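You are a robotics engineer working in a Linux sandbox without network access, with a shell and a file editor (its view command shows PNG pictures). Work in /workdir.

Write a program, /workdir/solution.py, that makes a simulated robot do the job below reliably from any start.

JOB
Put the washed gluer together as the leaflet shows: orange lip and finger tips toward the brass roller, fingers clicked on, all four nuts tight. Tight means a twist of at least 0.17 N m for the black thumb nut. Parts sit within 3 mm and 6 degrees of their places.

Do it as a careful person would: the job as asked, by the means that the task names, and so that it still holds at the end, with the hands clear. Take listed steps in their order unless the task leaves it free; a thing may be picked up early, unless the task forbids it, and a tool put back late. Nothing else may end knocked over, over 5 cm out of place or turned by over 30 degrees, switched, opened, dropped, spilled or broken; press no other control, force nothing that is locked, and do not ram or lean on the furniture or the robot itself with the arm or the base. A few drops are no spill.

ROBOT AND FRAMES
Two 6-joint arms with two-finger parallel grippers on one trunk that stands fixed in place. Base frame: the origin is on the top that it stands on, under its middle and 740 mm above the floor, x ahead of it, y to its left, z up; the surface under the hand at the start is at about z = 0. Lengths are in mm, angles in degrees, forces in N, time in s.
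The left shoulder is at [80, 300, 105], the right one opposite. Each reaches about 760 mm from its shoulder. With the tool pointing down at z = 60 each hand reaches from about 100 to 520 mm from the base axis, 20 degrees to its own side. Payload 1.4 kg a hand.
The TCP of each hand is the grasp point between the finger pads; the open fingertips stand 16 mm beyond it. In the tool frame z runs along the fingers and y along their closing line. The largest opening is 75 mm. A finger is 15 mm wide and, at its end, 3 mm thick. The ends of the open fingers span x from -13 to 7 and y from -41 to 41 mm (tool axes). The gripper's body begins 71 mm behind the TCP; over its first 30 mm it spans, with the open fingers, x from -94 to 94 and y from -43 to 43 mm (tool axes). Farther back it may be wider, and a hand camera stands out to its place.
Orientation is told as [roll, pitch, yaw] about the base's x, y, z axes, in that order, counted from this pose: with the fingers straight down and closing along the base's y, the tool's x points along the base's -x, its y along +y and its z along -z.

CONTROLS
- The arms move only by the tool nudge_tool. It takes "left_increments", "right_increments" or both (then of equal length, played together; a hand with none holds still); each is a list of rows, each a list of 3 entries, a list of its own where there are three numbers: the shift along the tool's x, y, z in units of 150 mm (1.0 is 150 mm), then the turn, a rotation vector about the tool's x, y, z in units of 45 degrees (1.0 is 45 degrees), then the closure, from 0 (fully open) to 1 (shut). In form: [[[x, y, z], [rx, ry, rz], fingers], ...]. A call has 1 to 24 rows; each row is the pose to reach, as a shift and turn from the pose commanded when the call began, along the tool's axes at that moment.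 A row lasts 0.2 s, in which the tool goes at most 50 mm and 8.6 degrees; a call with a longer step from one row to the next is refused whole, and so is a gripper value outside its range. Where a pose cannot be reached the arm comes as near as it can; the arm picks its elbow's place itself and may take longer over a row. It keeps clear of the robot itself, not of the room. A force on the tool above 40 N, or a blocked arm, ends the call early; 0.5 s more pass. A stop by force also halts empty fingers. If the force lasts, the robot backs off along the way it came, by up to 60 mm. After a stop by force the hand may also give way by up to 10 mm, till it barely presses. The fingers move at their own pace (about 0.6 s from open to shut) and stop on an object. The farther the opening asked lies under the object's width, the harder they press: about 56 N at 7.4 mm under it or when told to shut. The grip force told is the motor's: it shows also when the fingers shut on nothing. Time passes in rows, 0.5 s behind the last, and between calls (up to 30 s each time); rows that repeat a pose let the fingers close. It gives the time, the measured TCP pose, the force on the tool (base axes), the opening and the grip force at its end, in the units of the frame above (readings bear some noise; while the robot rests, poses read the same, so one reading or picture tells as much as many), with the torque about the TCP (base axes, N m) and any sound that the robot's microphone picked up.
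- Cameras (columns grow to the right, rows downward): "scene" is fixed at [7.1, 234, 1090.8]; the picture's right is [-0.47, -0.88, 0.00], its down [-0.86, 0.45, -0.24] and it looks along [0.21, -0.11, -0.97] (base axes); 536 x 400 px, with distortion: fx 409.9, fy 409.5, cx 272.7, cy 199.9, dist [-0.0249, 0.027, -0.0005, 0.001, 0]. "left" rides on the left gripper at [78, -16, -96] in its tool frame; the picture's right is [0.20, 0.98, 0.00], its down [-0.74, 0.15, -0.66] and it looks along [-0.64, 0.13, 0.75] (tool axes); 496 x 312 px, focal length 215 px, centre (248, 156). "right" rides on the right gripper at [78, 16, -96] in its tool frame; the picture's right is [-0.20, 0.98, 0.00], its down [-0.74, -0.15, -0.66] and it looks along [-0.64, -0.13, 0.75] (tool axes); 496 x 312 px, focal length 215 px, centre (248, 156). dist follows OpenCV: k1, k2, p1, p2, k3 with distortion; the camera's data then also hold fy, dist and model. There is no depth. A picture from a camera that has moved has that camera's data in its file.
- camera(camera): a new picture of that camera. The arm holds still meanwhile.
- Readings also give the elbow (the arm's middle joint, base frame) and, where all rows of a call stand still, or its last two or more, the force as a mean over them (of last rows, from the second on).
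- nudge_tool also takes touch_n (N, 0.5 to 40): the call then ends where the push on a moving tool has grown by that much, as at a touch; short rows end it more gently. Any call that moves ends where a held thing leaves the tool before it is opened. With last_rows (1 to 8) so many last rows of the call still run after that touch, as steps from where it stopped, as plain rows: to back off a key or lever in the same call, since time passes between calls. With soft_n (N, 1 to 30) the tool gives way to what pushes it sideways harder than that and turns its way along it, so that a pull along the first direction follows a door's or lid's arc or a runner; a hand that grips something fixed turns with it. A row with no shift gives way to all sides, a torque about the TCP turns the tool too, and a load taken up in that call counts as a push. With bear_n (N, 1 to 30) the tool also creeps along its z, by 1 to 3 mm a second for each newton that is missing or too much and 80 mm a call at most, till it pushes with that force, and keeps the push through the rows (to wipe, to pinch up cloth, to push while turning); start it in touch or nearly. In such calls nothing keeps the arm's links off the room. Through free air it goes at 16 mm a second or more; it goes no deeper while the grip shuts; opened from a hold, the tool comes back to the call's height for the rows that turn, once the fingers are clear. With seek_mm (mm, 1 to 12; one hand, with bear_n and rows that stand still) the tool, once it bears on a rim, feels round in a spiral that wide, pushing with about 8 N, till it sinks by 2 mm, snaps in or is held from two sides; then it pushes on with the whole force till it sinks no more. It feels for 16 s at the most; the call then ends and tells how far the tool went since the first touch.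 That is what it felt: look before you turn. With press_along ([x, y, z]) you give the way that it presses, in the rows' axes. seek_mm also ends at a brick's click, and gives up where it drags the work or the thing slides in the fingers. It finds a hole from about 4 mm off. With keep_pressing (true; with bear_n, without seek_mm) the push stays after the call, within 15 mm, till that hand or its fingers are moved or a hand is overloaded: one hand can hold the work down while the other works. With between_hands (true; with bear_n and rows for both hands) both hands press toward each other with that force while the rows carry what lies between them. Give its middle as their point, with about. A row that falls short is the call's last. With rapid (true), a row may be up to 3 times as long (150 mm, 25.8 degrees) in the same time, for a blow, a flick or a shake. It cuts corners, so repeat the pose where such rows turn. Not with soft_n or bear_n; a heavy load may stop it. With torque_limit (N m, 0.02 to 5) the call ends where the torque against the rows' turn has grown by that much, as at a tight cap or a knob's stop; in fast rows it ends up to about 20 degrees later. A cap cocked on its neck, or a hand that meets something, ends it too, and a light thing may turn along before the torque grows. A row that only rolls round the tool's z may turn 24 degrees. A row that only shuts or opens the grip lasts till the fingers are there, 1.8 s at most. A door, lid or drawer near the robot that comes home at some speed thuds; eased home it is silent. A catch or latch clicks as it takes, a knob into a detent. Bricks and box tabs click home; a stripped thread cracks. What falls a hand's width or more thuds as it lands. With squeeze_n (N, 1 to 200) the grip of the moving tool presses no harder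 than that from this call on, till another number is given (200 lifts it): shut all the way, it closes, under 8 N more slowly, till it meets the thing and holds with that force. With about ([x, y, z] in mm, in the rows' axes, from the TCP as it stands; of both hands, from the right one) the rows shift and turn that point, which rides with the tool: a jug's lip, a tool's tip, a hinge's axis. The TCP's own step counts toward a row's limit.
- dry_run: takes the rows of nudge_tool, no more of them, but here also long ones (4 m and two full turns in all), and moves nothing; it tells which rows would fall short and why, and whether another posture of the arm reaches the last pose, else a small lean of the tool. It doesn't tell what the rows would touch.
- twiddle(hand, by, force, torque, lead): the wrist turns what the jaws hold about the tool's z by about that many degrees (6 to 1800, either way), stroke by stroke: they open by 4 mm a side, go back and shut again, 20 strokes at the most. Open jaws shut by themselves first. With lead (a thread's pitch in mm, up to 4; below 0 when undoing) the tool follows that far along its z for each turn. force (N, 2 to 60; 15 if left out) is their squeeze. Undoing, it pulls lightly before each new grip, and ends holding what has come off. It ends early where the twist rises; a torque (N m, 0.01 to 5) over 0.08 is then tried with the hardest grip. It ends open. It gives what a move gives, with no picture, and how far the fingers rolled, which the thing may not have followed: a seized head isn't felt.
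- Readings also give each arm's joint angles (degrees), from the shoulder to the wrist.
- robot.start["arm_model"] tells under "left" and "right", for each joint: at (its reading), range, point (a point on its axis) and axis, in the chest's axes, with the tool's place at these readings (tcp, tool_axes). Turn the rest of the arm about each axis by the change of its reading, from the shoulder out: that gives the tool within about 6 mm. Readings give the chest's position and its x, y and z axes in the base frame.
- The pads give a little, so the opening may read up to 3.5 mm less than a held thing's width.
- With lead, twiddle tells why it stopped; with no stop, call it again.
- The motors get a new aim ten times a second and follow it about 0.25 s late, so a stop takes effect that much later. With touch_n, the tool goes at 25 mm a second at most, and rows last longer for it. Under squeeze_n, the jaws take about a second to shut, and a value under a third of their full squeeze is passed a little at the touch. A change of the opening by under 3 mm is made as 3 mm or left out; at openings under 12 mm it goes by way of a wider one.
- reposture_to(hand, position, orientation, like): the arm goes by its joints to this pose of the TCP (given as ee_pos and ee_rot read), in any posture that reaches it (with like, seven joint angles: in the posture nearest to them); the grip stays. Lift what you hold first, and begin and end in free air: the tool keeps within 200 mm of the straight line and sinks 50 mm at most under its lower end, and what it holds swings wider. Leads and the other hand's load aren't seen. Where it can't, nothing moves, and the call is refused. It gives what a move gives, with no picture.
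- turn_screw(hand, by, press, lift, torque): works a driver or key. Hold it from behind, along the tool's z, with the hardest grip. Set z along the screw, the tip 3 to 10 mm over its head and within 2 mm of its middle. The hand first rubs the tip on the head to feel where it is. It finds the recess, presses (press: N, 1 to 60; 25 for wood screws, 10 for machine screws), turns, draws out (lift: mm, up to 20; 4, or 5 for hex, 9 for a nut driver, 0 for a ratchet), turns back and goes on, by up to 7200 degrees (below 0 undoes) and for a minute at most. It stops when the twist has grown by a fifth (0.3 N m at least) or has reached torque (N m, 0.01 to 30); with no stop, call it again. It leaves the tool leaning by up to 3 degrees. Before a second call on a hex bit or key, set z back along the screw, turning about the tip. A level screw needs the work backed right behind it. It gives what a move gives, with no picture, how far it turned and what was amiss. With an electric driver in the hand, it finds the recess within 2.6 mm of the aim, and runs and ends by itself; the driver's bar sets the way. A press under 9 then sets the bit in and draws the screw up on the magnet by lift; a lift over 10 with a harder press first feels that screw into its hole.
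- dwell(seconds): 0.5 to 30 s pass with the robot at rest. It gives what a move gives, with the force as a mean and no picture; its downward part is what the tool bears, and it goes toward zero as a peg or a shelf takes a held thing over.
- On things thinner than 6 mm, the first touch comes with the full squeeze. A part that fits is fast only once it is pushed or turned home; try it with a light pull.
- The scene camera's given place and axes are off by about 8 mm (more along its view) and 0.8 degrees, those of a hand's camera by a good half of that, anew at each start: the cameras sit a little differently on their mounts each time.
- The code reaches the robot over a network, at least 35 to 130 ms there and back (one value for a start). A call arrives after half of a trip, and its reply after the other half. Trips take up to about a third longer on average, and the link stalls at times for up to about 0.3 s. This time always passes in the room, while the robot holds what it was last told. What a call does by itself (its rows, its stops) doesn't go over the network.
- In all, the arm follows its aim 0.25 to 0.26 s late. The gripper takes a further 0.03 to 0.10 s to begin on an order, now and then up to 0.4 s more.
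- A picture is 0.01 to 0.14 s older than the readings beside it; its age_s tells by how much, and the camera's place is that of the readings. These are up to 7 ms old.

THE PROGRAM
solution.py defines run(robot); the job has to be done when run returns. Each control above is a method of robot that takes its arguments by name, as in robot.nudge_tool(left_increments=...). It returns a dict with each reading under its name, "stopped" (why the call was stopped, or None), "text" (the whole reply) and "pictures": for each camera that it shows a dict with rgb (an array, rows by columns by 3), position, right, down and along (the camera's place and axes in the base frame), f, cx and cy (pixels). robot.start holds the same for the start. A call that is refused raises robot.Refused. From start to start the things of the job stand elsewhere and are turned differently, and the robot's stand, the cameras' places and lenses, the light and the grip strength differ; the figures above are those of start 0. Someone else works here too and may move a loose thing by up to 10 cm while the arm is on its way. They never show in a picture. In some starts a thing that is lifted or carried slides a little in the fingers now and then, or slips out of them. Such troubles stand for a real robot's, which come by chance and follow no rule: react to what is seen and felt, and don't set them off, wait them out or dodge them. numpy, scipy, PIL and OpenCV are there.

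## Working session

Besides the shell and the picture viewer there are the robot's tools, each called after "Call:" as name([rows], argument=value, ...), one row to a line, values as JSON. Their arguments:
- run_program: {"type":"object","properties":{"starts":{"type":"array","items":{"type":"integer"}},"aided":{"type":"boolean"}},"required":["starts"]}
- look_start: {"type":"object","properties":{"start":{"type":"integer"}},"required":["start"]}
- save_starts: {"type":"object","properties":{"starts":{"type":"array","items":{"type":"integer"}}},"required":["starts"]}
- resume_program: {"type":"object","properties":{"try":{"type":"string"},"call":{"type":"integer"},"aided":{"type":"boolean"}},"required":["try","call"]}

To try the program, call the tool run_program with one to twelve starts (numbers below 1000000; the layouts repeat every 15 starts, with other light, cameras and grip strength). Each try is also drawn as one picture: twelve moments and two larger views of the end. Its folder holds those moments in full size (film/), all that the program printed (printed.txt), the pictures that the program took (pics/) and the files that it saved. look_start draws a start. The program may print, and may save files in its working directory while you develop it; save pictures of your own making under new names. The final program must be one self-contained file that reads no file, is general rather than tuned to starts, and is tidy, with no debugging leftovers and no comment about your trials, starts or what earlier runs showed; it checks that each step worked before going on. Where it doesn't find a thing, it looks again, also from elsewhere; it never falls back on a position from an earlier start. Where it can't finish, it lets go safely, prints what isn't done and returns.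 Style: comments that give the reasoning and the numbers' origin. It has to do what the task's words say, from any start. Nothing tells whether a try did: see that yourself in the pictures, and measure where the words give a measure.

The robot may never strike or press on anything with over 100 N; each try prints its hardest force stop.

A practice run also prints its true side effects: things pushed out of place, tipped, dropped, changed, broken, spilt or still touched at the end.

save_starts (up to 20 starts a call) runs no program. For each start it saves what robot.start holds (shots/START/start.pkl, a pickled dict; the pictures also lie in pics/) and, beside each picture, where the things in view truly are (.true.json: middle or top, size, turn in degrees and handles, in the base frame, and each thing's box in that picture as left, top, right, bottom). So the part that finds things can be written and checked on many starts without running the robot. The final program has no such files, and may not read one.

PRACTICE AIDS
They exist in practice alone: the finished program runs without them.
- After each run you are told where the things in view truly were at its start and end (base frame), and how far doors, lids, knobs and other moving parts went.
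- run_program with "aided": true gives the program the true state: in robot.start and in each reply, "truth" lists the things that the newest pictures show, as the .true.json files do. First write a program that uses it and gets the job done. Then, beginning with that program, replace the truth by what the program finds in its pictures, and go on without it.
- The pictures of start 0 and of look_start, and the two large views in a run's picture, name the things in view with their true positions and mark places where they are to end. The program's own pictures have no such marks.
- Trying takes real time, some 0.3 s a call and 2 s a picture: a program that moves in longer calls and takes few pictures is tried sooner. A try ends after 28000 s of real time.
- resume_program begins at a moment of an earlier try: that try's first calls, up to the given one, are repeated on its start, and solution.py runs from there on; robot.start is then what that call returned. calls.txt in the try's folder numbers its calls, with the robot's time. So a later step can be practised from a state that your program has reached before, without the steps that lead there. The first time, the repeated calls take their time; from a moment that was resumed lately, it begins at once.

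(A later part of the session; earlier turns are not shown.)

```bash
cd /workdir && cat src/p0_head.py src/p1_shapes.py
```

```text
"""Assembles the wrap gluer in the order of its leaflet.

The arms' readings are off by millimetres and degrees, while the fits leave about half a millimetre.
So every part, the frame and the robot's own fingers are described as solids, and their edges are
fitted to the hand cameras' pictures. A held part is steered by where it is seen against the frame.

Lengths are in mm, forces in N; angles are in degrees unless they are rotation vectors (radians).
Poses are 4 x 4 matrices.
"""
from collections import namedtuple
from contextlib import suppress
from copy import copy

import cv2
import numpy as np
from scipy.optimize import least_squares
from scipy.spatial import ConvexHull
from scipy.spatial.transform import Rotation

inv = np.linalg.inv
norm = np.linalg.norm


class Trouble(Exception):
    """A step did not work out; the caller looks again and retries, or gives up."""


# ---------------------------------------------------------------------------------------------
# Poses
# ---------------------------------------------------------------------------------------------

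def twist(x):
    """The pose with shift x[:3] and rotation vector x[3:]."""
    T = np.eye(4)
    T[:3, :3] = cv2.Rodrigues(np.array(x[3:], float))[0]
    T[:3, 3] = x[:3]
    return T


def untwist(T):
    return np.concatenate([T[:3, 3], cv2.Rodrigues(T[:3, :3].copy())[0][:, 0]])


def skew(v):
    return np.array([[0, -v[2], v[1]], [v[2], 0, -v[0]], [-v[1], v[0], 0]])


def adjoint(T):
    """Takes a small motion (shift, rotation vector) from the pose's own axes into the outer ones."""
    R = T[:3, :3]
    return np.block([[R, skew(T[:3, 3]) @ R], [np.zeros((3, 3)), R]])


def shift(x=0.0, y=0.0, z=0.0):
    return twist([x, y, z, 0, 0, 0])


def turn(roll=0.0, pitch=0.0, yaw=0.0):
    T = np.eye(4)
    T[:3, :3] = Rotation.from_euler("xyz", [roll, pitch, yaw], degrees=True).as_matrix()
    return T


def moved(T, points):
    return np.asarray(points) @ T[:3, :3].T + T[:3, 3]


def about(point, T):
    """The motion T with its turn taken about `point`."""
    return shift(*point) @ T @ shift(*-np.asarray(point))


def raised(T, height):
    return shift(z=height) @ T


def swivelled(T, yaw):
    """The pose turned about the vertical through its origin."""
    return about(T[:3, 3], turn(yaw=yaw)) @ T


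def yaw_of(T):
    return np.degrees(np.arctan2(T[1, 0], T[0, 0]))


def tilt_of(T):
    return np.degrees(np.arccos(np.clip(T[2, 2], -1, 1)))


def gap(A, B):
    """Distance and angle between two poses."""
    x = untwist(inv(A) @ B)
    return norm(x[:3]), np.degrees(norm(x[3:]))


def blend(A, B, share):
    x = untwist(inv(A) @ B)
    return A @ twist(x * share)


DOWN = turn(pitch=180)  # the tool's axes with the fingers straight down


def tool_pose(position, yaw=0.0, lean=0.0):
    """Fingers down, leaning away from the camera by `lean`; the camera looks toward `yaw`."""
    return shift(*position) @ turn(pitch=-lean, yaw=yaw) @ DOWN
# ---------------------------------------------------------------------------------------------
# Shapes
# ---------------------------------------------------------------------------------------------

class Shape:
    """A union of convex solids, with sample points on its edges and faces."""

    def __init__(self, step):
        self.step = step  # spacing of the edge samples
        self.solids = []  # (planes, centre, radius)
        self.corners_by_solid = []
        self.rods = []  # cylinders, whose side edges depend on the viewpoint
        self.edges = []  # rows of point, tangent, flag for edges that count even on a flat face
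        self.faces = []  # rows of point, normal

    def line(self, a, b, always=True):
        a, b = np.array(a, float), np.array(b, float)
        length = norm(b - a)
        if length > 1.5:
            n = max(1, round(length / self.step))
            for share in (np.arange(n) + 0.5) / n:
                self.edges.append(np.r_[a + share * (b - a), (b - a) / length, always])

    def ring(self, centre, radius, axis=2):
        u, v = np.eye(3)[(axis + 1) % 3], np.eye(3)[(axis + 2) % 3]
        for t in np.linspace(0, 2 * np.pi, max(12, int(2 * np.pi * radius / self.step)), endpoint=False):
            c, s = np.cos(t), np.sin(t)
            self.edges.append(np.r_[centre + radius * (c * u + s * v), c * v - s * u, 1])

    def solid(self, corners, edges=True):
        corners = np.array(corners, float)
        self.corners_by_solid.append(corners)
        hull = ConvexHull(corners)
        planes = hull.equations
        centre = corners.mean(0)
        distinct = np.unique(planes.round(4), axis=0, return_index=True)[1]
        self.solids.append((planes[distinct], centre, norm(corners - centre, axis=1).max()))
        spread = np.random.default_rng(0)
        for i, triangle in enumerate(hull.simplices):
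            a, b, c = corners[triangle]
            count = int(norm(np.cross(b - a, c - a)) / (4 * self.step ** 2) + spread.random())
            for weights in spread.dirichlet([1.5] * 3, count):
                self.faces.append(np.r_[weights @ corners[triangle], planes[i, :3]])
            for j in hull.neighbors[i]:
                if edges and j > i and planes[i, :3] @ planes[j, :3] < 0.95:
                    self.line(*corners[np.intersect1d(triangle, hull.simplices[j])], always=False)

    def box(self, xs, ys, zs, edges=True):
        self.solid([(x, y, z) for x in xs for y in ys for z in zs], edges)

    def prism(self, outline_xz, ys):
        self.solid([(x, y, z) for x, z in outline_xz for y in ys])

    def rod(self, start, end, radius, rings=(True, True)):
        start, end = np.array(start, float), np.array(end, float)
        axis = int(np.argmax(abs(end - start)))
        t = np.arange(16) * np.pi / 8
        rim = radius * np.roll(np.c_[0 * t, np.cos(t), np.sin(t)], axis, axis=1)
        self.solid(np.vstack([start + rim, end + rim]), edges=False)
        self.rods.append((start, end, radius))
        for centre, drawn in zip((start, end), rings):
            if drawn:
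                self.ring(centre, radius, axis)

    def done(self, keep=None):
        """Drops the seams between the solids, and the edge points that `keep` rejects."""
        edges, faces = np.array(self.edges).reshape(-1, 7), np.array(self.faces)
        self.corners = np.vstack(self.corners_by_solid)
        self.centre = (self.corners.min(0) + self.corners.max(0)) / 2
        self.half = self.corners.max(0) - self.centre
        self.radius = norm(self.corners - self.centre, axis=1).max()
        self.faces = faces[self.distance(faces[:, :3] + 0.1 * faces[:, 3:]) > 0]
        self.skin = np.vstack([edges[:, :3], self.faces[:, :3]])
        # Around a seam, half of a small circle lies inside the material.
        u = np.cross(edges[:, 3:6], [0.31, 0.57, 0.76])
        u /= norm(u, axis=1, keepdims=True)
        v = np.cross(edges[:, 3:6], u)
        inside = sum(self.distance(edges[:, :3] + 0.2 * (u * np.cos(t) + v * np.sin(t))) < 0
                     for t in (np.arange(24) + 0.37) * np.pi / 12)
        real = ((abs(inside - 12) > 1) | (edges[:, 6] > 0)) & (inside < 23)
        self.all_edges, self.keep = edges[real], keep
        self.edges = edges[real & (keep(*edges[:, :3].T) if keep else True), :6]
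        return self

    def turned(self, T):
        """The same shape, described in other axes."""
        s = Shape(self.step)
        for corners in self.corners_by_solid:
            s.solid(moved(T, corners), edges=False)
        s.rods = [(moved(T, start), moved(T, end), radius) for start, end, radius in self.rods]
        s.edges = np.c_[moved(T, self.all_edges[:, :3]), self.all_edges[:, 3:6] @ T[:3, :3].T, self.all_edges[:, 6]]
        return s.done(self.keep)

    def grounded(self, T):
        """The pose T, raised or lowered till the shape's lowest corner is on the table."""
        return raised(T, -moved(T, self.corners)[:, 2].min())

    def distance(self, points, far=10.0):
        """A lower bound of the points' distance from the shape, negative inside, at most `far`."""
        result = np.full(len(points), far)
        close = np.flatnonzero((abs(points - self.centre) < self.half + far).all(1))
        for planes, centre, radius in self.solids if len(close) else ():
            near = close[((points[close] - centre) ** 2).sum(1) < (radius + far) ** 2]
            if len(near):
                result[near] = np.minimum(result[near], (points[near] @ planes[:, :3].T + planes[:, 3]).max(1))
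        return result

    def hides(self, eye, points, grow=-0.08):
        """Which points the shape, thickened by `grow`, hides from the eye."""
        rays = points - eye
        units = rays / norm(rays, axis=1, keepdims=True)
        hidden = np.zeros(len(points), bool)
        for planes, centre, radius in self.solids:
            to_centre = centre - eye
            near = to_centre @ to_centre - (units @ to_centre) ** 2 < (radius + 2 * abs(grow)) ** 2
            near &= ~hidden
            if near.any():
                rate = rays[near] @ planes[:, :3].T + 1e-12
                t = -(planes[:, :3] @ eye + planes[:, 3] - grow) / rate
                hidden[near] = np.where(rate < 0, t, 0).max(1) < np.where(rate > 0, t, 1).min(1).clip(max=1)
        return hidden

    def outline(self, eye):
        """The edge samples (point, tangent) that can be seen from the eye."""
        rows = [self.edges]
        for start, end, radius in self.rods:
            length = norm(end - start)
            axis = (end - start) / length
            out = eye - start - (eye - start) @ axis * axis
            if norm(out) > 1.05 * radius:
                n = max(1, int(length / self.step))
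                line = start + np.outer((np.arange(n) + 0.5) / n, end - start)
                c, out = radius / norm(out), out / norm(out)
                for side in (1, -1):
                    offset = radius * (c * out + side * np.sqrt(1 - c * c) * np.cross(axis, out))
                    rows.append(np.c_[line + offset, np.tile(axis, (n, 1))])
        rows = np.vstack(rows)
        return rows[~self.hides(eye, rows[:, :3])]


# The measures below were taken from close pictures of the kit. Every part has its origin at the
# middle of its underside (the rollers on their axis), and the frame's axes once it is in place:
# y along the rollers, x from the wiper bar toward the peg bar.
BASE_TOP, SILL, NOTCH_FLOOR, PILLAR_TOP, POST_TOP, STUD_TOP = 14.1, 25.8, 43.8, 62.9, 89.8, 109.9
CHEEK_Y, STUD_X, NOTCH_X, PILLAR_X, PILLAR_Y, PEG_PITCH = 90.0, 28.0, 50.0, -66.0, 72.0, 43.5
SIGNS = (1, -1)


def frame_shape():
    s = Shape(3.0)
    s.box((-99, 74), (-113.8, 113.8), (0, BASE_TOP))
    for a in SIGNS:
        ys = (a * 85, a * 94.9)
        s.box((-67.9, 67.9), ys, (BASE_TOP, SILL))
        s.box((-29.8, 29.8), (a * 74.8, a * 78.6), (BASE_TOP, 17.7))  # ribs round the pan
        s.rod((PILLAR_X, a * PILLAR_Y, BASE_TOP), (PILLAR_X, a * PILLAR_Y, PILLAR_TOP), 7)
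        s.rod((PILLAR_X, a * PILLAR_Y, PILLAR_TOP), (PILLAR_X, a * PILLAR_Y, 70), 2.8, (True, False))
        for b in SIGNS:
            s.box((b * 38.6, b * 42.4), (a * 40, a * 70), (BASE_TOP, 17.7))
            s.box((b * 37.9, b * 67.9), ys, (SILL, NOTCH_FLOOR))
            for outline in ([(15.1, SILL), (37.9, SILL), (37.9, POST_TOP), (17.5, POST_TOP), (15.1, 85.8)],
                            [(37.9, NOTCH_FLOOR), (44.6, NOTCH_FLOOR), (44.6, 54.4), (42.7, 57.7), (37.9, 57.7)],
                            [(67.9, NOTCH_FLOOR), (55.4, NOTCH_FLOOR), (55.4, 54.4), (57.3, 57.7), (67.9, 57.7)]):
                s.prism([(b * x, z) for x, z in outline], ys)
            s.rod((b * STUD_X, a * CHEEK_Y, POST_TOP), (b * STUD_X, a * CHEEK_Y, STUD_TOP), 2.85)
    return s.done(lambda x, y, z: z > 1)  # the foot's edge drowns in its shadow


def bearing_shape(floor, height):
    s = Shape(1.5)
    s.box((-14.7, 14.7), (-9.5, 9.5), (0, floor))
    for a in SIGNS:
        s.prism([(a * 5.4, floor), (a * 14.7, floor), (a * 14.7, height), (a * 7.5, height),
                 (a * 5.4, height - 3.2)], (-9.5, 9.5))
        for b in SIGNS:
            s.box((a * 14.7, a * 19), (b * 5.4, b * 9.5), (0, height))
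    return s.done()


def finger_shape():
    s = Shape(1.2)
    s.box((-8.9, 8.9), (-6.9, 6.9), (0, 13.7))
    s.prism([(-8.9, 0.5), (-8.9, 6.4), (-34, 3.2), (-34, 1.5)], (-3, 3))
    for z in (0, 13.7):
        s.ring((0, 0, z), 3.15)
    return s.done(lambda x, y, z: (x > -9) | (z > 2.5))


def bar_shape(with_lip):
    s = Shape(2.0)
    s.box((-7.7, 7.7), (-84.2, 84.2), (0, 16))
    for a in SIGNS:
        s.box((-4.9, 4.9), (a * 84.2, a * 98), (3, 13))
    if with_lip:
        s.prism([(7.7, 4.2), (7.7, 8.2), (29.4, 5.4), (29.4, 4.2)], (-63.7, 63.7))
    else:
        for y in (-PEG_PITCH, 0, PEG_PITCH):
            s.rod((0, y, 16), (0, y, 22), 2.35)
    # The steel's sides mirror what lies round them, so only the upper edges show.
    return s.done(lambda x, y, z: (z > 12.9) | ((x > 8) & (z > 5)))


def cap_shape():
    s = Shape(1.5)
    s.box((-39, 39), (-8.9, 8.9), (0, 9.5))
    for a in SIGNS:
        s.ring((a * STUD_X, 0, 9.5), 3.45)
    return s.done()


def nut_shape():
    s = Shape(1.2)
    s.rod((0, 0, 0), (0, 0, 12.8), 12.2)
    for z in (0, 12.8):
        s.ring((0, 0, z), 3.0)
    return s.done()


def plate_shape():
    s = Shape(2.0)
    s.box((-27.7, 27.7), (-81.8, 81.8), (0, 3.6))
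    for a in SIGNS:
        s.box((-27.7, 27.7), (a * 61.3, a * 64.3), (3.6, 14))
        s.ring((0, a * PILLAR_Y, 3.6), 3.35)
    return s.done(lambda x, y, z: z > 3.5)


def strip_shape():
    """The cream strip that serves the feed plate as a rest."""
    s = Shape(2.0)
    s.box((-14, 14), (-55, 55), (0, 10))
    return s.done(lambda x, y, z: z > 1)


def pan_shape():
    s = Shape(2.5)
    s.box((-38, 38), (-74, 74), (0, 2), edges=False)
    for a in SIGNS:
        s.box((a * 36, a * 38), (-74, 74), (0, 24), edges=False)
        s.box((-38, 38), (a * 72, a * 74), (0, 24), edges=False)
        for inset in (-0.1, 2.1):  # the rim's two edges, short of the round corners
            s.line((a * (38 - inset), -67, 24.1), (a * (38 - inset), 67, 24.1))
            s.line((-31, a * (74 - inset), 24.1), (31, a * (74 - inset), 24.1))
    return s.done()


def roller_shape(radius, shoulder):
    s = Shape(2.0)
    s.rod((0, -65.8, 0), (0, 65.8, 0), radius)
    for a in SIGNS:
        s.rod((0, a * 65.8, 0), (0, a * 80, 0), shoulder)
        s.rod((0, a * 80, 0), (0, a * 100, 0), 5)
    return s.done()


def cradle_shape():
    """The two forks in which a roller lies at the start, in the roller's axes."""
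    s = Shape(3.0)
    for a in SIGNS:
        s.box((-16, 16), (a * 69, a * 80), (-25, 5))
    return s.done()


def leaflet_shape():
    """The leaflet's board, which leans back by 30 degrees from the middle of its foot."""
    s = Shape(12.0)
    s.prism([(0, 0), (190, 0), (165, 286)], (-214, 214))
    return s.done()


def jaw_shape():
    """One gripper finger in the tool's axes, with y counted from its pad."""
    s = Shape(1.5)
    sections = [[(x0, y0, z), (7, y0, z), (7, y1, z), (x0, y1, z)] for z, x0, y0, y1 in (
        (16, -3.8, 0, 2.5), (6, -13.6, 0.1, 4.6), (-8, -26.7, 0.85, 6.9), (-25, -42, 1.9, 13.6),
        (-45, -60, 3.1, 22.2), (-62, -85, 4, 29))]
    for lower, upper in zip(sections, sections[1:]):
        s.solid(lower + upper, edges=False)
        for a, b in zip(lower, upper):
            s.line(a, b)
    for a, b in zip(sections[0], np.roll(sections[0], 1, axis=0)):
        s.line(a, b)
    return s.done(lambda x, y, z: z > -45)


def palm_shape():
    """The racks and rails behind the fingers."""
    s = Shape(4.0)
    s.box((-94, 8), (-60, 60), (-100, -61))
    return s.done()


def wrist_shape():
    """The camera on its stalk and the wrist's motors, generously."""
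    s = Shape(6.0)
    s.box((8, 95), (-32, 32), (-120, -78))
    s.box((-85, 8), (-40, 40), (-230, -100))
    return s.done()


def post_shape(radius, height):
    s = Shape(6.0)
    s.rod((0, 0, 0), (0, 0, height), radius)
    return s.done()


FRAME, JAW, PALM, WRIST = frame_shape(), jaw_shape(), palm_shape(), wrist_shape()


def jaw_poses(opening):
    return [shift(y=opening / 2), shift(y=-opening / 2) @ np.diag([1.0, -1, 1, 1])]


def hand_bodies(tool, opening):
    return [(JAW, tool @ jaw) for jaw in jaw_poses(opening)] + [(PALM, tool), (WRIST, tool)]


def clearance(bodies, obstacles, far=10.0):
    """The least distance between two lists of (shape, pose), at most `far`."""
    least = far
    for a, pose_a in bodies:
        back = inv(pose_a)
        for b, pose_b in obstacles:
            b_in_a = back @ pose_b
            # Most pairs are settled by their bounding boxes.
            if (abs(moved(b_in_a, b.centre) - a.centre) < a.half + abs(b_in_a[:3, :3]) @ b.half + far).all():
                least = min(least, a.distance(moved(b_in_a, b.skin), far).min(),
                            b.distance(moved(inv(b_in_a), a.skin), far).min())
    return least


def lowest(bodies):
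    return min(moved(pose, shape.corners)[:, 2].min() for shape, pose in bodies)
```

```bash
cd /workdir && cat src/p2_vision.py src/dev.py
```

```text
# ---------------------------------------------------------------------------------------------
# Fitting shapes to pictures
# ---------------------------------------------------------------------------------------------

NEAR = 120.0  # about the distance from a hand camera to its fingertips


def sigmas(position, angle):
    """Uncertainties of a pose, from mm and degrees (one number, or one for each axis)."""
    return np.r_[np.broadcast_to(position, 3), np.radians(np.broadcast_to(angle, 3))]


def grid(reach, step, axes=np.eye(3)[:2]):
    """Offsets within a disc or ball along the given axes."""
    line = np.arange(-(reach // step), reach // step + 1) * step
    points = np.stack(np.meshgrid(*[line] * len(axes)), -1).reshape(-1, len(axes))
    return points[norm(points, axis=1) <= reach] @ axes


def direction_bins(normals):
    return np.round(np.arctan2(normals[:, 1], normals[:, 0]) / np.pi * 8).astype(int) % 8


class Fit:
    """A fitted pose, the share of the edge samples that lie on an edge, and their number."""

    def __init__(self, pose, share=0.0, count=0, information=None):
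        self.pose, self.share, self.count, self.information = pose, share, count, information


class View:
    """A picture with its camera's pose. Poses given to its methods are in the same axes as that."""

    def __init__(self, picture):
        self.rgb = picture["rgb"]
        self.focal = picture["f"]
        self.centre = np.array([picture["cx"], picture["cy"]]) - 0.5  # pixel middles are whole numbers here
        self.size = np.array(self.rgb.shape[1::-1])
        self.camera = shift(*picture["position"])
        axes = np.c_[picture["right"], picture["down"], picture["along"]]
        self.camera[:3, :3] = Rotation.from_matrix(axes).as_matrix()
        # The gamma lifts the shadows, where much of the dark blue frame lies.
        self.image = cv2.GaussianBlur(255 * (self.rgb / np.float32(255)) ** np.float32(0.7), (0, 0), 0.5)
        self.blockers = []  # (shape, pose in the camera's axes) of what rides with the camera
        self.oriented = None
        # Light and colour cast vary, so colours are told as log ratios to the table's green.
        logs = np.log(cv2.GaussianBlur(self.rgb.astype(np.float32), (0, 0), 0.8) + 3)
        colour = np.dstack([logs[..., 0] - logs[..., 1], logs[..., 2] - logs[..., 1], logs[..., 1]])
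        green = colour[(colour[..., 0] < -0.06) & (colour[..., 1] < -0.04) & (colour[..., 2] > 3.8)]
        self.colour = colour - (np.median(green, axis=0) if len(green) else 0)  # redder, bluer, brighter

    def pixels(self, points):
        """Where points in the camera's axes show."""
        return points[:, :2] / np.maximum(points[:, 2:], 1) * self.focal + self.centre

    def on_plane(self, uv, height=0.0):
        """The points at that height that show at these pixels (far away, if they look level or up)."""
        rays = np.c_[(uv - self.centre) / self.focal, np.ones(len(uv))] @ self.camera[:3, :3].T
        eye = self.camera[:3, 3]
        return eye + rays * (height - eye[2]) / np.minimum(rays[:, 2:], -1e-3)

    def unblocked(self, points, others=(), margin=3):
        """Which points (camera's axes) lie in the picture and are not behind the hand or `others`."""
        uv = self.pixels(points)
        free = (points[:, 2] > 20) & (uv > margin).all(1) & (uv < self.size - 1 - margin).all(1)
        to_camera = inv(self.camera)
        for shape, pose, grow in ([(s, p, 0.7) for s, p in self.blockers]
                                  + [(s, to_camera @ p, 0.3) for s, p in others]):
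            if free.any():
                back = inv(pose)
                free[free] = ~shape.hides(back[:3, 3], moved(back, points[free]), grow)
        return free

    def visible_edges(self, shape, pose, others=()):
        local = inv(self.camera) @ pose
        rows = shape.outline(inv(local)[:3, 3])
        return rows[self.unblocked(moved(local, rows[:, :3]), others)]

    def project_edges(self, rows, pose):
        """Edge samples in the camera's axes, their pixels, and the edges' normals in the picture."""
        local = inv(self.camera) @ pose
        points = moved(local, rows[:, :3])
        uv = self.pixels(points)
        along = self.pixels(points + 0.1 * rows[:, 3:] @ local[:3, :3].T) - uv
        return points, uv, np.c_[-along[:, 1], along[:, 0]] / (norm(along, axis=1, keepdims=True) + 1e-9)

    def nearest_edges(self, uv, normals, reach):
        """How far along each normal the likeliest edge lies (pixels), and its strength (0 to 1)."""
        t = np.arange(-reach - 1, reach + 1.01, 0.5)
        across = uv[:, None] + t[:, None] * normals[:, None]
        profile = 0
        for side in (-1, 0, 1):
            at = (across + side * normals[:, None, ::-1] * [-1, 1]).astype(np.float32)
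            profile = profile + cv2.remap(self.image, at, None, cv2.INTER_CUBIC, borderMode=cv2.BORDER_REPLICATE) / 3
        slope = norm(profile[:, 2:] - profile[:, :-2], axis=2)
        before, here, after, t = slope[:, :-2], slope[:, 1:-1], slope[:, 2:], t[2:-2]
        peak = (here > before) & (here >= after) & (here > 4)  # the grain gives slopes of up to 4
        merit = np.where(peak, np.minimum(here, 25) ** 0.7 * np.exp(-0.5 * (t / (0.6 * reach)) ** 2), 0)
        best = np.arange(len(uv)), merit.argmax(1)
        bend = np.minimum(before[best] - 2 * here[best] + after[best], -1e-6)
        offset = t[best[1]] + 0.25 * (before[best] - after[best]) / bend
        return np.where(peak[best], offset, 0), np.where(peak[best], np.minimum(here[best] / 15, 1), 0)

    def equations(self, rows, pose, anchor, reach):
        """Normal equations for a small move of the shape in the anchor's axes, and the share that fits."""
        points, uv, normals = self.project_edges(rows, pose)
        # Close to the camera, half a millimetre makes several pixels; there they count as if seen from farther off.
        depth = np.maximum(points[:, 2:], NEAR)
        offset, strength = self.nearest_edges(uv, normals * depth / points[:, 2:], reach)
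        local = inv(self.camera) @ anchor
        rate = self.focal / depth * np.c_[normals, -(normals * points[:, :2]).sum(1) / points[:, 2]]
        rate = rate @ local[:3, :3]
        J = np.c_[rate, np.cross(moved(inv(local), points), rate)]
        # An edge is found to 0.25 px, but neighbouring samples share their errors: each counts as 0.7 px.
        weight = 2 * strength / (1 + (offset / (0.3 * reach + 0.1)) ** 2) ** 2
        return J.T @ (J * weight[:, None]), J.T @ (weight * offset), np.mean((abs(offset) < 0.8) & (strength > 0))

    def fit(self, shape, pose, sigma, anchor=None, others=(), reaches=(3, 2, 1.5, 1.5), expected=None):
        """Moves the shape's edges onto the picture's, starting from `pose`.

        The shape is thought to lie at `expected`, give or take `sigma` in the anchor's axes.
        """
        expected = pose if expected is None else expected
        anchor = expected if anchor is None else anchor
        prior = np.diag(sigma ** -2.0)
        rows, seen_at = None, None
        for reach in reaches:
            if rows is None or gap(seen_at, pose)[0] > 1.5 or gap(seen_at, pose)[1] > 2:
                rows, seen_at = self.visible_edges(shape, pose, others), pose
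            if len(rows) < 8:
                return Fit(pose, information=0 * prior)
            H, g, share = self.equations(rows, pose, anchor, reach)
            strayed = untwist(inv(anchor) @ pose @ inv(expected) @ anchor)
            pose = anchor @ twist(np.linalg.solve(H + prior, g - prior @ strayed)) @ inv(anchor) @ pose
        return Fit(pose, share, len(rows), H)

    def silhouette(self, bodies, grow=0):
        """A mask of the pixels that the bodies cover, widened by `grow` pixels."""
        mask = np.zeros(self.rgb.shape[:2], np.uint8)
        for shape, pose in bodies:
            local = inv(self.camera) @ pose
            for corners in shape.corners_by_solid:
                points = moved(local, corners)
                points = points[points[:, 2] > 5]
                if len(points) > 2:
                    outline = cv2.convexHull((16 * self.pixels(points)).round().astype(np.int32))
                    cv2.fillConvexPoly(mask, outline, 1, shift=4)
        return cv2.dilate(mask, np.ones((2 * grow + 1,) * 2)) > 0

    def hand_mask(self):
        return self.silhouette([(shape, self.camera @ pose) for shape, pose in self.blockers], 3)

    def edge_maps(self):
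        """Edge strength for eight directions; capped, so that no single strong edge rules."""
        if self.oriented is None:
            smooth = cv2.GaussianBlur(self.image, (0, 0), 0.6)
            gx, gy = (cv2.Sobel(smooth, cv2.CV_32F, *d) / 8 for d in ((1, 0), (0, 1)))
            slopes = [norm(gx * np.float32(np.cos(t)) + gy * np.float32(np.sin(t)), axis=2)
                      for t in np.arange(8) * np.pi / 8]
            self.oriented = np.array([cv2.GaussianBlur(np.clip(slopes[k] - slopes[k - 4], 0, 8), (0, 0), 0.8)
                                      for k in range(8)])
            self.oriented[:, self.hand_mask()] = 1  # neither for nor against
        return self.oriented

    def votes(self, shape, pose, offsets):
        """How well the edges agree, for each of these offsets of the pose."""
        local = inv(self.camera) @ pose
        rows = shape.outline(inv(local)[:3, 3])
        points, _, normals = self.project_edges(rows[::1 + len(rows) // 120], pose)
        points = points + (offsets @ self.camera[:3, :3])[:, None]
        u, v = self.pixels(points.reshape(-1, 3)).round().astype(int).T.reshape((2,) + points.shape[:-1])
        inside = (u >= 0) & (v >= 0) & (u < self.size[0]) & (v < self.size[1])
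        return np.where(inside, self.edge_maps()[direction_bins(normals), v * inside, u * inside], 1).mean(1)

    def sweep(self, shape, poses, offsets, count):
        """Tries each pose at each offset, and gives those at which the edges agree best."""
        found = []
        for pose in poses:
            votes = self.votes(shape, pose, offsets)
            found.append((votes.max(), shift(*offsets[votes.argmax()]) @ pose))
        return [pose for _, pose in sorted(found, key=lambda item: -item[0])[:count]]

    def slide(self, shape, poses, reach, count):
        """Shifts each pose across the picture, by up to `reach` pixels, to where the most edges agree."""
        maps = np.pad(self.edge_maps(), ((0, 0), (reach, reach), (reach, reach)), constant_values=1)
        found = []
        for pose in poses:
            rows = self.visible_edges(shape, pose)
            if len(rows) < 8:
                continue
            points, uv, normals = self.project_edges(rows[::1 + len(rows) // 400], pose)
            votes = sum(maps[k, y:y + 2 * reach + 1, x:x + 2 * reach + 1]
                        for (x, y), k in zip(uv.round().astype(int), direction_bins(normals))) / len(uv)
            y, x = np.unravel_index(votes.argmax(), votes.shape)
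            step = np.array([x - reach, y - reach]) / np.mean(1 / points[:, 2]) / self.focal
            found.append((votes[y, x], shift(*self.camera[:3, :2] @ step) @ pose))
        return [pose for _, pose in sorted(found, key=lambda item: -item[0])[:count]]
import os, pickle, time, sys
np.set_printoptions(precision=2, suppress=True, linewidth=200)
cv2.setNumThreads(1)
U = np.array([1, 1, 1, 57.2958, 57.2958, 57.2958])
DEV = dict(n=0, robot=None, calls=0, t0=time.time(), live=False, truth=None, clock=0)
def note(*a):
    if not DEV['live']: return
    s = ' '.join(f'{x:.2f}' if isinstance(x, (float, np.floating)) else str(x) for x in a)
    with open('notes.txt', 'a') as f: f.write(f"[{DEV['calls']} p{DEV['n']-1}] {s}\n")
def keep(arm, view):
    if not DEV['live']: return
    os.makedirs('views', exist_ok=True)
    d = dict(side=arm.side, q=view.q, opening=view.opening, tool=view.tool, mount=arm.mount, errors=arm.errors, truth=DEV['truth'], pic={k: v for k, v in DEV['pic'].items() if k != 'rgb'},
             png=cv2.imencode('.png', view.rgb)[1], world=DEV['world']() if 'world' in DEV else None)
    pickle.dump(d, open(f"views/{DEV['n']:03d}.pkl", 'wb')); DEV['n'] += 1
class Spy:
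    def __init__(s, r): s.r = r; s.start = r.start; s.Refused = r.Refused; DEV['live'] = True
    def __getattr__(s, name):
        def call(**k):
            DEV['calls'] += 1
            r = getattr(s.r, name)(**k)
            with open('replies.txt', 'a') as f: f.write(f"#{DEV['calls']} {name} {r.get('text', '') if name != 'camera' else ''}\n")
            if name == 'camera': DEV['truth'] = r.get('truth'); DEV['pic'] = r['pictures'][k['camera']]
            else:
                DEV['clock'] = r.get('clock', DEV['clock']); DEV['reply'] = r
                for l in r['text'].split('\n'):
                    if any(w in l for w in ('sound', 'heard', 'click', 'thud', 'crack', 'microphone')) and 'snap' not in l: note('SOUND', l)
            return r
        return call
def guarded(f):
    def run(robot):
        import traceback
        try: f(Spy(robot))
        except Exception: note('CRASH', traceback.format_exc()); print('CRASH', traceback.format_exc().splitlines()[-1])
        note('cpu', time.process_time(), 'real', time.time() - DEV['t0'], 'clock', DEV['clock'])
    return run
def checkpoint(job, left):
    if not DEV['live']: return
    b = job.bench; os.makedirs('state', exist_ok=True)
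    d = dict(calls=DEV['calls'], n=DEV['n'], left=left, frame=b.frame, leaflet=[p for _, p in b.leaflet], cradles=[p for s, p in b.fixtures if s is CRADLE],
             last_seen={k.name: p for k, p in b.last_seen.items()},
             parts=[dict({k: v for k, v in vars(p).items() if k not in ('kind', 'shape')}, kind=p.kind.name + getattr(p.kind, 'label', '')) for p in b.parts],
             arms=[{k: v for k, v in vars(a).items() if k != 'robot'} for a in b.arms])
    pickle.dump(d, open(f'state/{left:02d}.pkl', 'wb'))
    if not os.path.exists('state/bare.pkl'): pickle.dump(dict(bare=b.bare.bare, seen=b.bare.seen), open('state/bare.pkl', 'wb'))
    note('step', left, 'clock', DEV['clock'])
run = guarded(run)
def restore(job, folder, left):
    b = job.bench; d = pickle.load(open(f'{folder}/state/{left:02d}.pkl', 'rb')); K = {k.name + getattr(e, 'label', ''): e for k in KINDS for e in [k] + k.toppled}
    b.frame = d['frame']; b.leaflet = [(LEAFLET, p) for p in d['leaflet']]; b.fixtures += [(CRADLE, p) for p in d['cradles']]
    b.last_seen = {K[n]: p for n, p in d['last_seen'].items()}; b.parts = []
    for e in d['parts']:
        p = Part(K[e['kind']], e['pose']); vars(p).update({k: v for k, v in e.items() if k != 'kind'}); b.parts.append(p)
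    for a, e in zip(b.arms, d['arms']): vars(a).update(e)
    b.bare = Overhead.__new__(Overhead); vars(b.bare).update(pickle.load(open(f'{folder}/state/bare.pkl', 'rb')))
    DEV['calls'], DEV['n'] = d['calls'], d['n']
    return d
```

```bash
cd /workdir && cat src/p3_arm.py
```

```text
# ---------------------------------------------------------------------------------------------
# The arms
# ---------------------------------------------------------------------------------------------

JOINTS = [0, 1, 3, 4, 5, 6]  # the readings' third joint is a dummy
OPEN = 75.0
STIFFNESS = np.array([80.0, 85, 80, 10, 10, 10])  # N m per radian, from the joints' give under a load
STRAIGHTEST = 39.0  # with the elbow bent less than this, the readings go off by 5 to 15 mm
FRICTION = 0.1  # degrees by which a sliding joint trails its aim
# A joint sticks up to 0.4 degrees off its aim. A shake that dies away leaves it in the middle.
SHAKE = np.outer([0.9, -0.8, 0.7, -0.6, 0.5, -0.4, 0.3, 0], [1, 1, -1, 1, 1, 1])


class Arm:
    """One arm. Its methods take true poses and allow for the errors of the readings."""

    def __init__(self, robot, side):
        self.robot, self.side = robot, side
        self.sign = 1 if side == "left" else -1
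        model, chest = robot.start["arm_model"][side], np.round(robot.start["chest position"])
        self.rest, self.range = np.array(model["at"])[JOINTS], np.array(model["range"], float)[JOINTS]
        self.range[2, 0] = STRAIGHTEST
        axes, points = np.array(model["axis"])[JOINTS], np.array(model["point"])[JOINTS] + chest
        self.foot = points[0] * [1, 1, 0]
        self.screws = np.zeros((6, 4, 4))
        for screw, axis, point in zip(self.screws, axes / norm(axes, axis=1, keepdims=True), points):
            screw[:3] = np.c_[skew(axis), np.cross(point, axis)]
        self.rest_pose = shift(*model["tcp"] + chest)
        self.rest_pose[:3, :3] = Rotation.from_matrix(np.array(model["tool_axes"]).T).as_matrix()
        self.set_errors(np.zeros(18))
        self.q, self.snapped = self.rest, False
        self.read(robot.start)
        self.mount = self.told_mount = inv(self.reading) @ View(robot.start["pictures"][side]).camera
        self.aim, self.aim_known = self.reading, False  # the commanded pose, which no reply tells
        self.goal = self.q  # where the joints are meant to be
        self.trim = np.zeros(6)  # what the aim needs beyond that, in degrees
        self.weight, self.load_point = 0.0, np.zeros(3)  # the load, and its place in the tool's axes
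        self.grip = OPEN  # the opening asked for
        self.held = None
        self.stop = ""  # why a move was last cut short

    # Kinematics

    def set_errors(self, errors):
        """The readings' errors: six joint offsets, a move of the tool and a move of the foot (radians)."""
        self.errors, self.offsets = errors, np.degrees(errors[:6])
        # The range binds both the reading, which is commanded, and the true angle, which meets the end stop.
        self.limits = self.range - np.c_[np.minimum(self.offsets, 0), np.maximum(self.offsets, 0)]
        self.tool_error, self.foot_error = twist(errors[6:12]), about(self.foot, twist(errors[12:]))

    def forward(self, q):
        """The pose that is read at these joint angles, and the joints' motions in the tool's axes."""
        t = np.radians(q - self.rest)[:, None, None]
        turns = np.eye(4) + np.sin(t) * self.screws + (1 - np.cos(t)) * (self.screws @ self.screws)
        chain = [self.rest_pose]
        for T in turns[::-1]:
            chain.append(T @ chain[-1])
        outer = np.array(chain[5::-1])
        motions = inv(outer) @ self.screws @ outer
        return chain[-1], motions[:, [0, 1, 2, 2, 0, 1], [3, 3, 3, 1, 2, 0]].T

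    def inverse(self, pose, q):
        scale = np.array([1, 1, 1, 200, 200, 200])  # the wrist is about 200 mm long
        for _ in range(25):
            here, J = self.forward(q)
            error, J = scale * untwist(inv(here) @ pose), scale[:, None] * J
            if abs(error).max() < 0.01:
                return q
            step = np.degrees(np.linalg.solve(J.T @ J + 9 * np.eye(6), J.T @ error))
            q = q + step * min(1, 25 / abs(step).max())
        return None

    def pose_at(self, q):
        return self.foot_error @ self.forward(q + self.offsets)[0] @ self.tool_error

    def joints_for(self, pose, near=None, spare=1.0):
        """Joint angles for a true pose, or None if it would leave less than `spare` degrees to a limit."""
        if near is None:
            bearing = self.bearing_of(pose[:3, 3])
            roll = (yaw_of(pose @ DOWN) - bearing + 180) % 360 - 180
            near = np.array([-self.sign * bearing, 30, 80, 60, 90, self.sign * roll])
        q = self.inverse(inv(self.foot_error) @ pose @ inv(self.tool_error), near + self.offsets)
        return None if q is None or self.spare(q - self.offsets) < spare else q - self.offsets

    def needs(self, pose, near=None):
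        q = self.joints_for(pose, near, spare=0.5)
        if q is None:
            raise Trouble("it is out of reach")
        return q

    def spare(self, q):
        return min((q - self.limits[:, 0]).min(), (self.limits[:, 1] - q).min())

    def bearing_of(self, point):
        return np.degrees(np.arctan2(point[1] - self.foot[1], point[0] - self.foot[0]))

    def lifted(self, q, height):
        """Joint angles that much higher, or None; the tool leans as far as the joints' ranges need it."""
        pose, spare = raised(self.pose_at(q), height), min(4, self.spare(q))
        higher = self.joints_for(pose, q, spare)
        if higher is not None:
            return higher
        low, high = (self.limits + [spare - 0.01, 0.01 - spare]).T
        nearest = least_squares(lambda each: untwist(inv(pose) @ self.pose_at(each)) * [1, 1, 1, 10, 10, 10], q,
                                bounds=(low, high))
        return nearest.x if norm(nearest.fun[:3]) < 2 else None

    def give(self, q, force):
        """By how much the aim must lead the joints for the tool to exert a force at the load point."""
        pose, J = self.forward(q)
        force = (self.foot_error @ self.forward(q + self.offsets)[0])[:3, :3].T @ force
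        return np.degrees(J.T @ np.r_[force, np.cross(self.load_point, force)] / 1000 / STIFFNESS)

    # Commands

    @property
    def pose(self):
        return self.pose_at(self.q)

    @property
    def lag(self):
        """How far the load point is from its goal, in the base's axes."""
        return moved(self.pose, self.load_point) - moved(self.pose_at(self.goal), self.load_point)

    def read(self, reply):
        self.reading = shift(*reply[self.side + "_ee_pos"]) @ turn(*reply[self.side + "_ee_rot"]) @ DOWN
        self.q = self.inverse(self.reading, np.array(reply[self.side + "_joint angles"])[JOINTS])
        self.opening, self.torque = reply[self.side + "_opening"], reply[self.side + "_torque"][2]
        self.text = reply["text"]
        self.snapped = self.snapped or "snap" in self.text or "click" in self.text

    def rows(self, poses):
        steps = [untwist(inv(self.aim) @ pose) for pose in poses]
        for last, x in zip(steps, steps[1:]):
            if norm(x[3:] - last[3:]) > np.pi:  # past half a turn, a rotation vector flips
                x[3:] *= 1 - 2 * np.pi / norm(x[3:])
        return {self.side + "_increments": [[list(x[:3] / 150), list(np.degrees(x[3:]) / 45), 1 - self.grip / OPEN]
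                                            for x in steps]}

    def send(self, aims):
        """Plays a row for each set of joint angles."""
        poses = [self.aim]
        for q in aims:
            last, pose = poses[-1], self.forward(q)[0]
            distance, angle = gap(last, pose)
            count = int(max(distance / 48, angle / 8.2)) + 1  # a row may be 50 mm and 8.6 degrees long
            poses += [blend(last, pose, (k + 1) / count) for k in range(count)]
        for first in range(1, len(poses), 24):
            reply = self.robot.nudge_tool(**self.rows(poses[first:first + 24]))
            self.read(reply)
            self.aim = poses[first:first + 24][-1]
            if reply["stopped"] or "out of reach" in self.text:
                self.aim, self.goal = self.reading, self.q
                self.aim_known = "now the measured one" in self.text
                note('STOP', self.side, reply["stopped"], [l for l in self.text.split('\n') if 'reach' in l])  # dbg
                self.stop = reply["stopped"] or "the pose is out of reach"
                raise Trouble(self.stop)

    def aim_for(self, q, push=0.0):
        return q + self.trim + self.give(q, np.array([0, 0, self.weight - push]))

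    def renew_aim(self):
        """Makes the commanded pose known again by the one call that takes an absolute pose."""
        angles = Rotation.from_matrix((self.aim @ DOWN)[:3, :3]).as_euler("xyz", degrees=True)
        try:
            self.read(self.robot.reposture_to(hand=self.side, position=list(self.aim[:3, 3]),
                                              orientation=list(angles), like=list(np.insert(self.q, 2, 0))))
            self.aim_known, self.trim = True, np.zeros(6)
        except self.robot.Refused:
            pass  # settling makes up for a wrong aim, only more slowly

    def correct_aim(self):
        """In free air: puts most of a miss of the goal down to the commanded pose, and makes up for it."""
        here, goal = self.forward(self.q)[0], self.forward(self.goal)[0]
        self.aim = blend(goal, here, 0.7) @ inv(goal) @ self.aim
        self.send([self.aim_for(self.goal)] * 2)

    def follow(self, path, push=0.0, shake=False):
        """Goes through a list of joint angles, one a row, leading each moving joint by its friction."""
        steps = np.diff([self.goal] + list(path), axis=0)
        aims = [self.aim_for(q, push) + FRICTION * np.tanh(step / 0.05) for q, step in zip(path, steps)]
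        self.goal = path[-1]
        self.send(aims + list(self.aim_for(self.goal, push) + SHAKE) if shake else aims)

    def eased(self, a, b):
        """The rows from one set of joint angles to another, slow at both ends."""
        distance, angle = gap(self.pose_at(a), self.pose_at(b))
        count = int(max(distance / 28, angle / 5, abs(b - a).max() / 5)) + 2
        return [a + share * (b - a) for share in 0.5 - 0.5 * np.cos(np.pi * np.arange(1, count + 1) / count)]

    def straight(self, pose, step=10.0, push=0.0, shake=False):
        """Goes in a straight line, `step` mm a row."""
        start, path = self.pose_at(self.goal), [self.goal]
        distance, angle = gap(start, pose)
        count = int(max(distance, 3 * angle) / step) + 1
        for k in range(count):
            path.append(self.joints_for(blend(start, pose, (k + 1) / count), path[-1], 0))
            if path[-1] is None:
                raise Trouble("the way is out of reach")
        self.follow(path[1:], push, shake)

    def rise(self, height):
        path = [self.lifted(self.goal, z) for z in np.linspace(0, height, int(height / 8) + 2)[1:]]
        self.follow([self.goal] + [q for q in path if q is not None])

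    def shake(self):
        self.send(self.aim_for(self.goal) + SHAKE)

    def go(self, pose, tolerance=0.8):
        """Goes straight to a pose in free air and settles there; on the way it learns the weight that it carries."""
        self.straight(pose, shake=True)
        likely = self.held.kind.weight if self.held else 0.0
        for attempt in range(5):
            if attempt:
                self.shake()
            lag, error = self.lag, self.goal - self.q
            # Each landing scatters by 0.4 mm, so little is learnt from a small miss.
            gain = 0.9 if norm(lag) > 2.5 else 0.2
            per_newton = self.give(self.goal, np.array([0, 0, 1.0]))
            extra = per_newton @ error / (per_newton @ per_newton)
            # The limits keep a hand that is held up from pressing harder and harder.
            self.weight = np.clip(self.weight + gain * extra, likely - 2, likely + 2.5)
            self.trim = np.clip(self.trim + 0.5 * gain * (error - extra * per_newton), -1.5, 1.5)
            if norm(lag[:2]) < tolerance and abs(lag[2]) < 2 * tolerance:
                break
        note('   go', attempt, lag, self.weight, self.trim)  # dbg
        if norm(lag) > 5:
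            self.relax(likely)
            self.aim_known = False
            raise Trouble("the hand is held up")

    def relax(self, weight):
        """Stops pushing: the arm stays where it is and bears this weight."""
        self.goal, self.weight, self.trim = self.q, weight, np.zeros(6)
        self.send([self.aim_for(self.goal)] * 2)

    def set_grip(self, opening, squeeze=200):
        self.grip = float(np.clip(opening, 0, OPEN))
        self.read(self.robot.nudge_tool(**self.rows([self.aim] * 3), squeeze_n=squeeze))

    def picture(self):
        view = View(self.robot.camera(camera=self.side)["pictures"][self.side])
        view.arm, view.q, view.opening = self, self.q, self.opening
        self.mount_camera(view)
        keep(self, view)  # dbg
        return view

    def mount_camera(self, view):
        view.tool = self.pose_at(view.q)
        view.camera = view.tool @ self.mount
        view.blockers = hand_bodies(inv(self.mount), view.opening)[:3]

    def calibrate_camera(self):
        """Finds the camera's place on the hand from the outlines of the fingers at three openings."""
        views = []
        for opening in (15, 45, OPEN):
            self.set_grip(opening)
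            views.append(self.picture())
        fit = fit_hand(views, inv(self.told_mount))
        note('mount', self.side, fit.share, untwist(fit.pose @ self.told_mount) * U)  # dbg
        self.mount = inv(fit.pose)
        return fit.share > 0.75  # a wrong place gives 0.65 at most, the right one 0.85 or more


def fit_hand(views, told):
    """The tool's pose in the camera's axes. It is up to 11 mm off the told one along each axis, but hardly turned."""
    for view in views:
        view.camera, view.blockers = np.eye(4), []
    offsets = grid(19, 1.0, np.eye(3))
    votes = sum(view.votes(JAW, told @ jaw, offsets) for view in views for jaw in jaw_poses(view.opening))
    prior, fits = np.diag(sigmas(4, 0.5) ** -2.0), []
    for _ in range(8):
        best = offsets[votes.argmax()]
        votes[norm(offsets - best, axis=1) < 2.5] = 0
        tool = shift(*best) @ told
        for reach in (4, 3, 2, 2, 1.5, 1.5):
            parts = []
            for view in views:
                jaws = [tool @ jaw for jaw in jaw_poses(view.opening)]
                for jaw, other in (jaws, jaws[::-1]):
                    parts.append(view.equations(view.visible_edges(JAW, jaw, [(JAW, other)]), jaw, np.eye(4), reach))
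            H, g, share = (sum(column) for column in zip(*parts))
            tool = twist(np.linalg.solve(H + prior, g - prior @ untwist(tool @ inv(told)))) @ tool
        fits.append(Fit(tool, share / len(parts)))
    return max(fits, key=lambda fit: fit.share)
```

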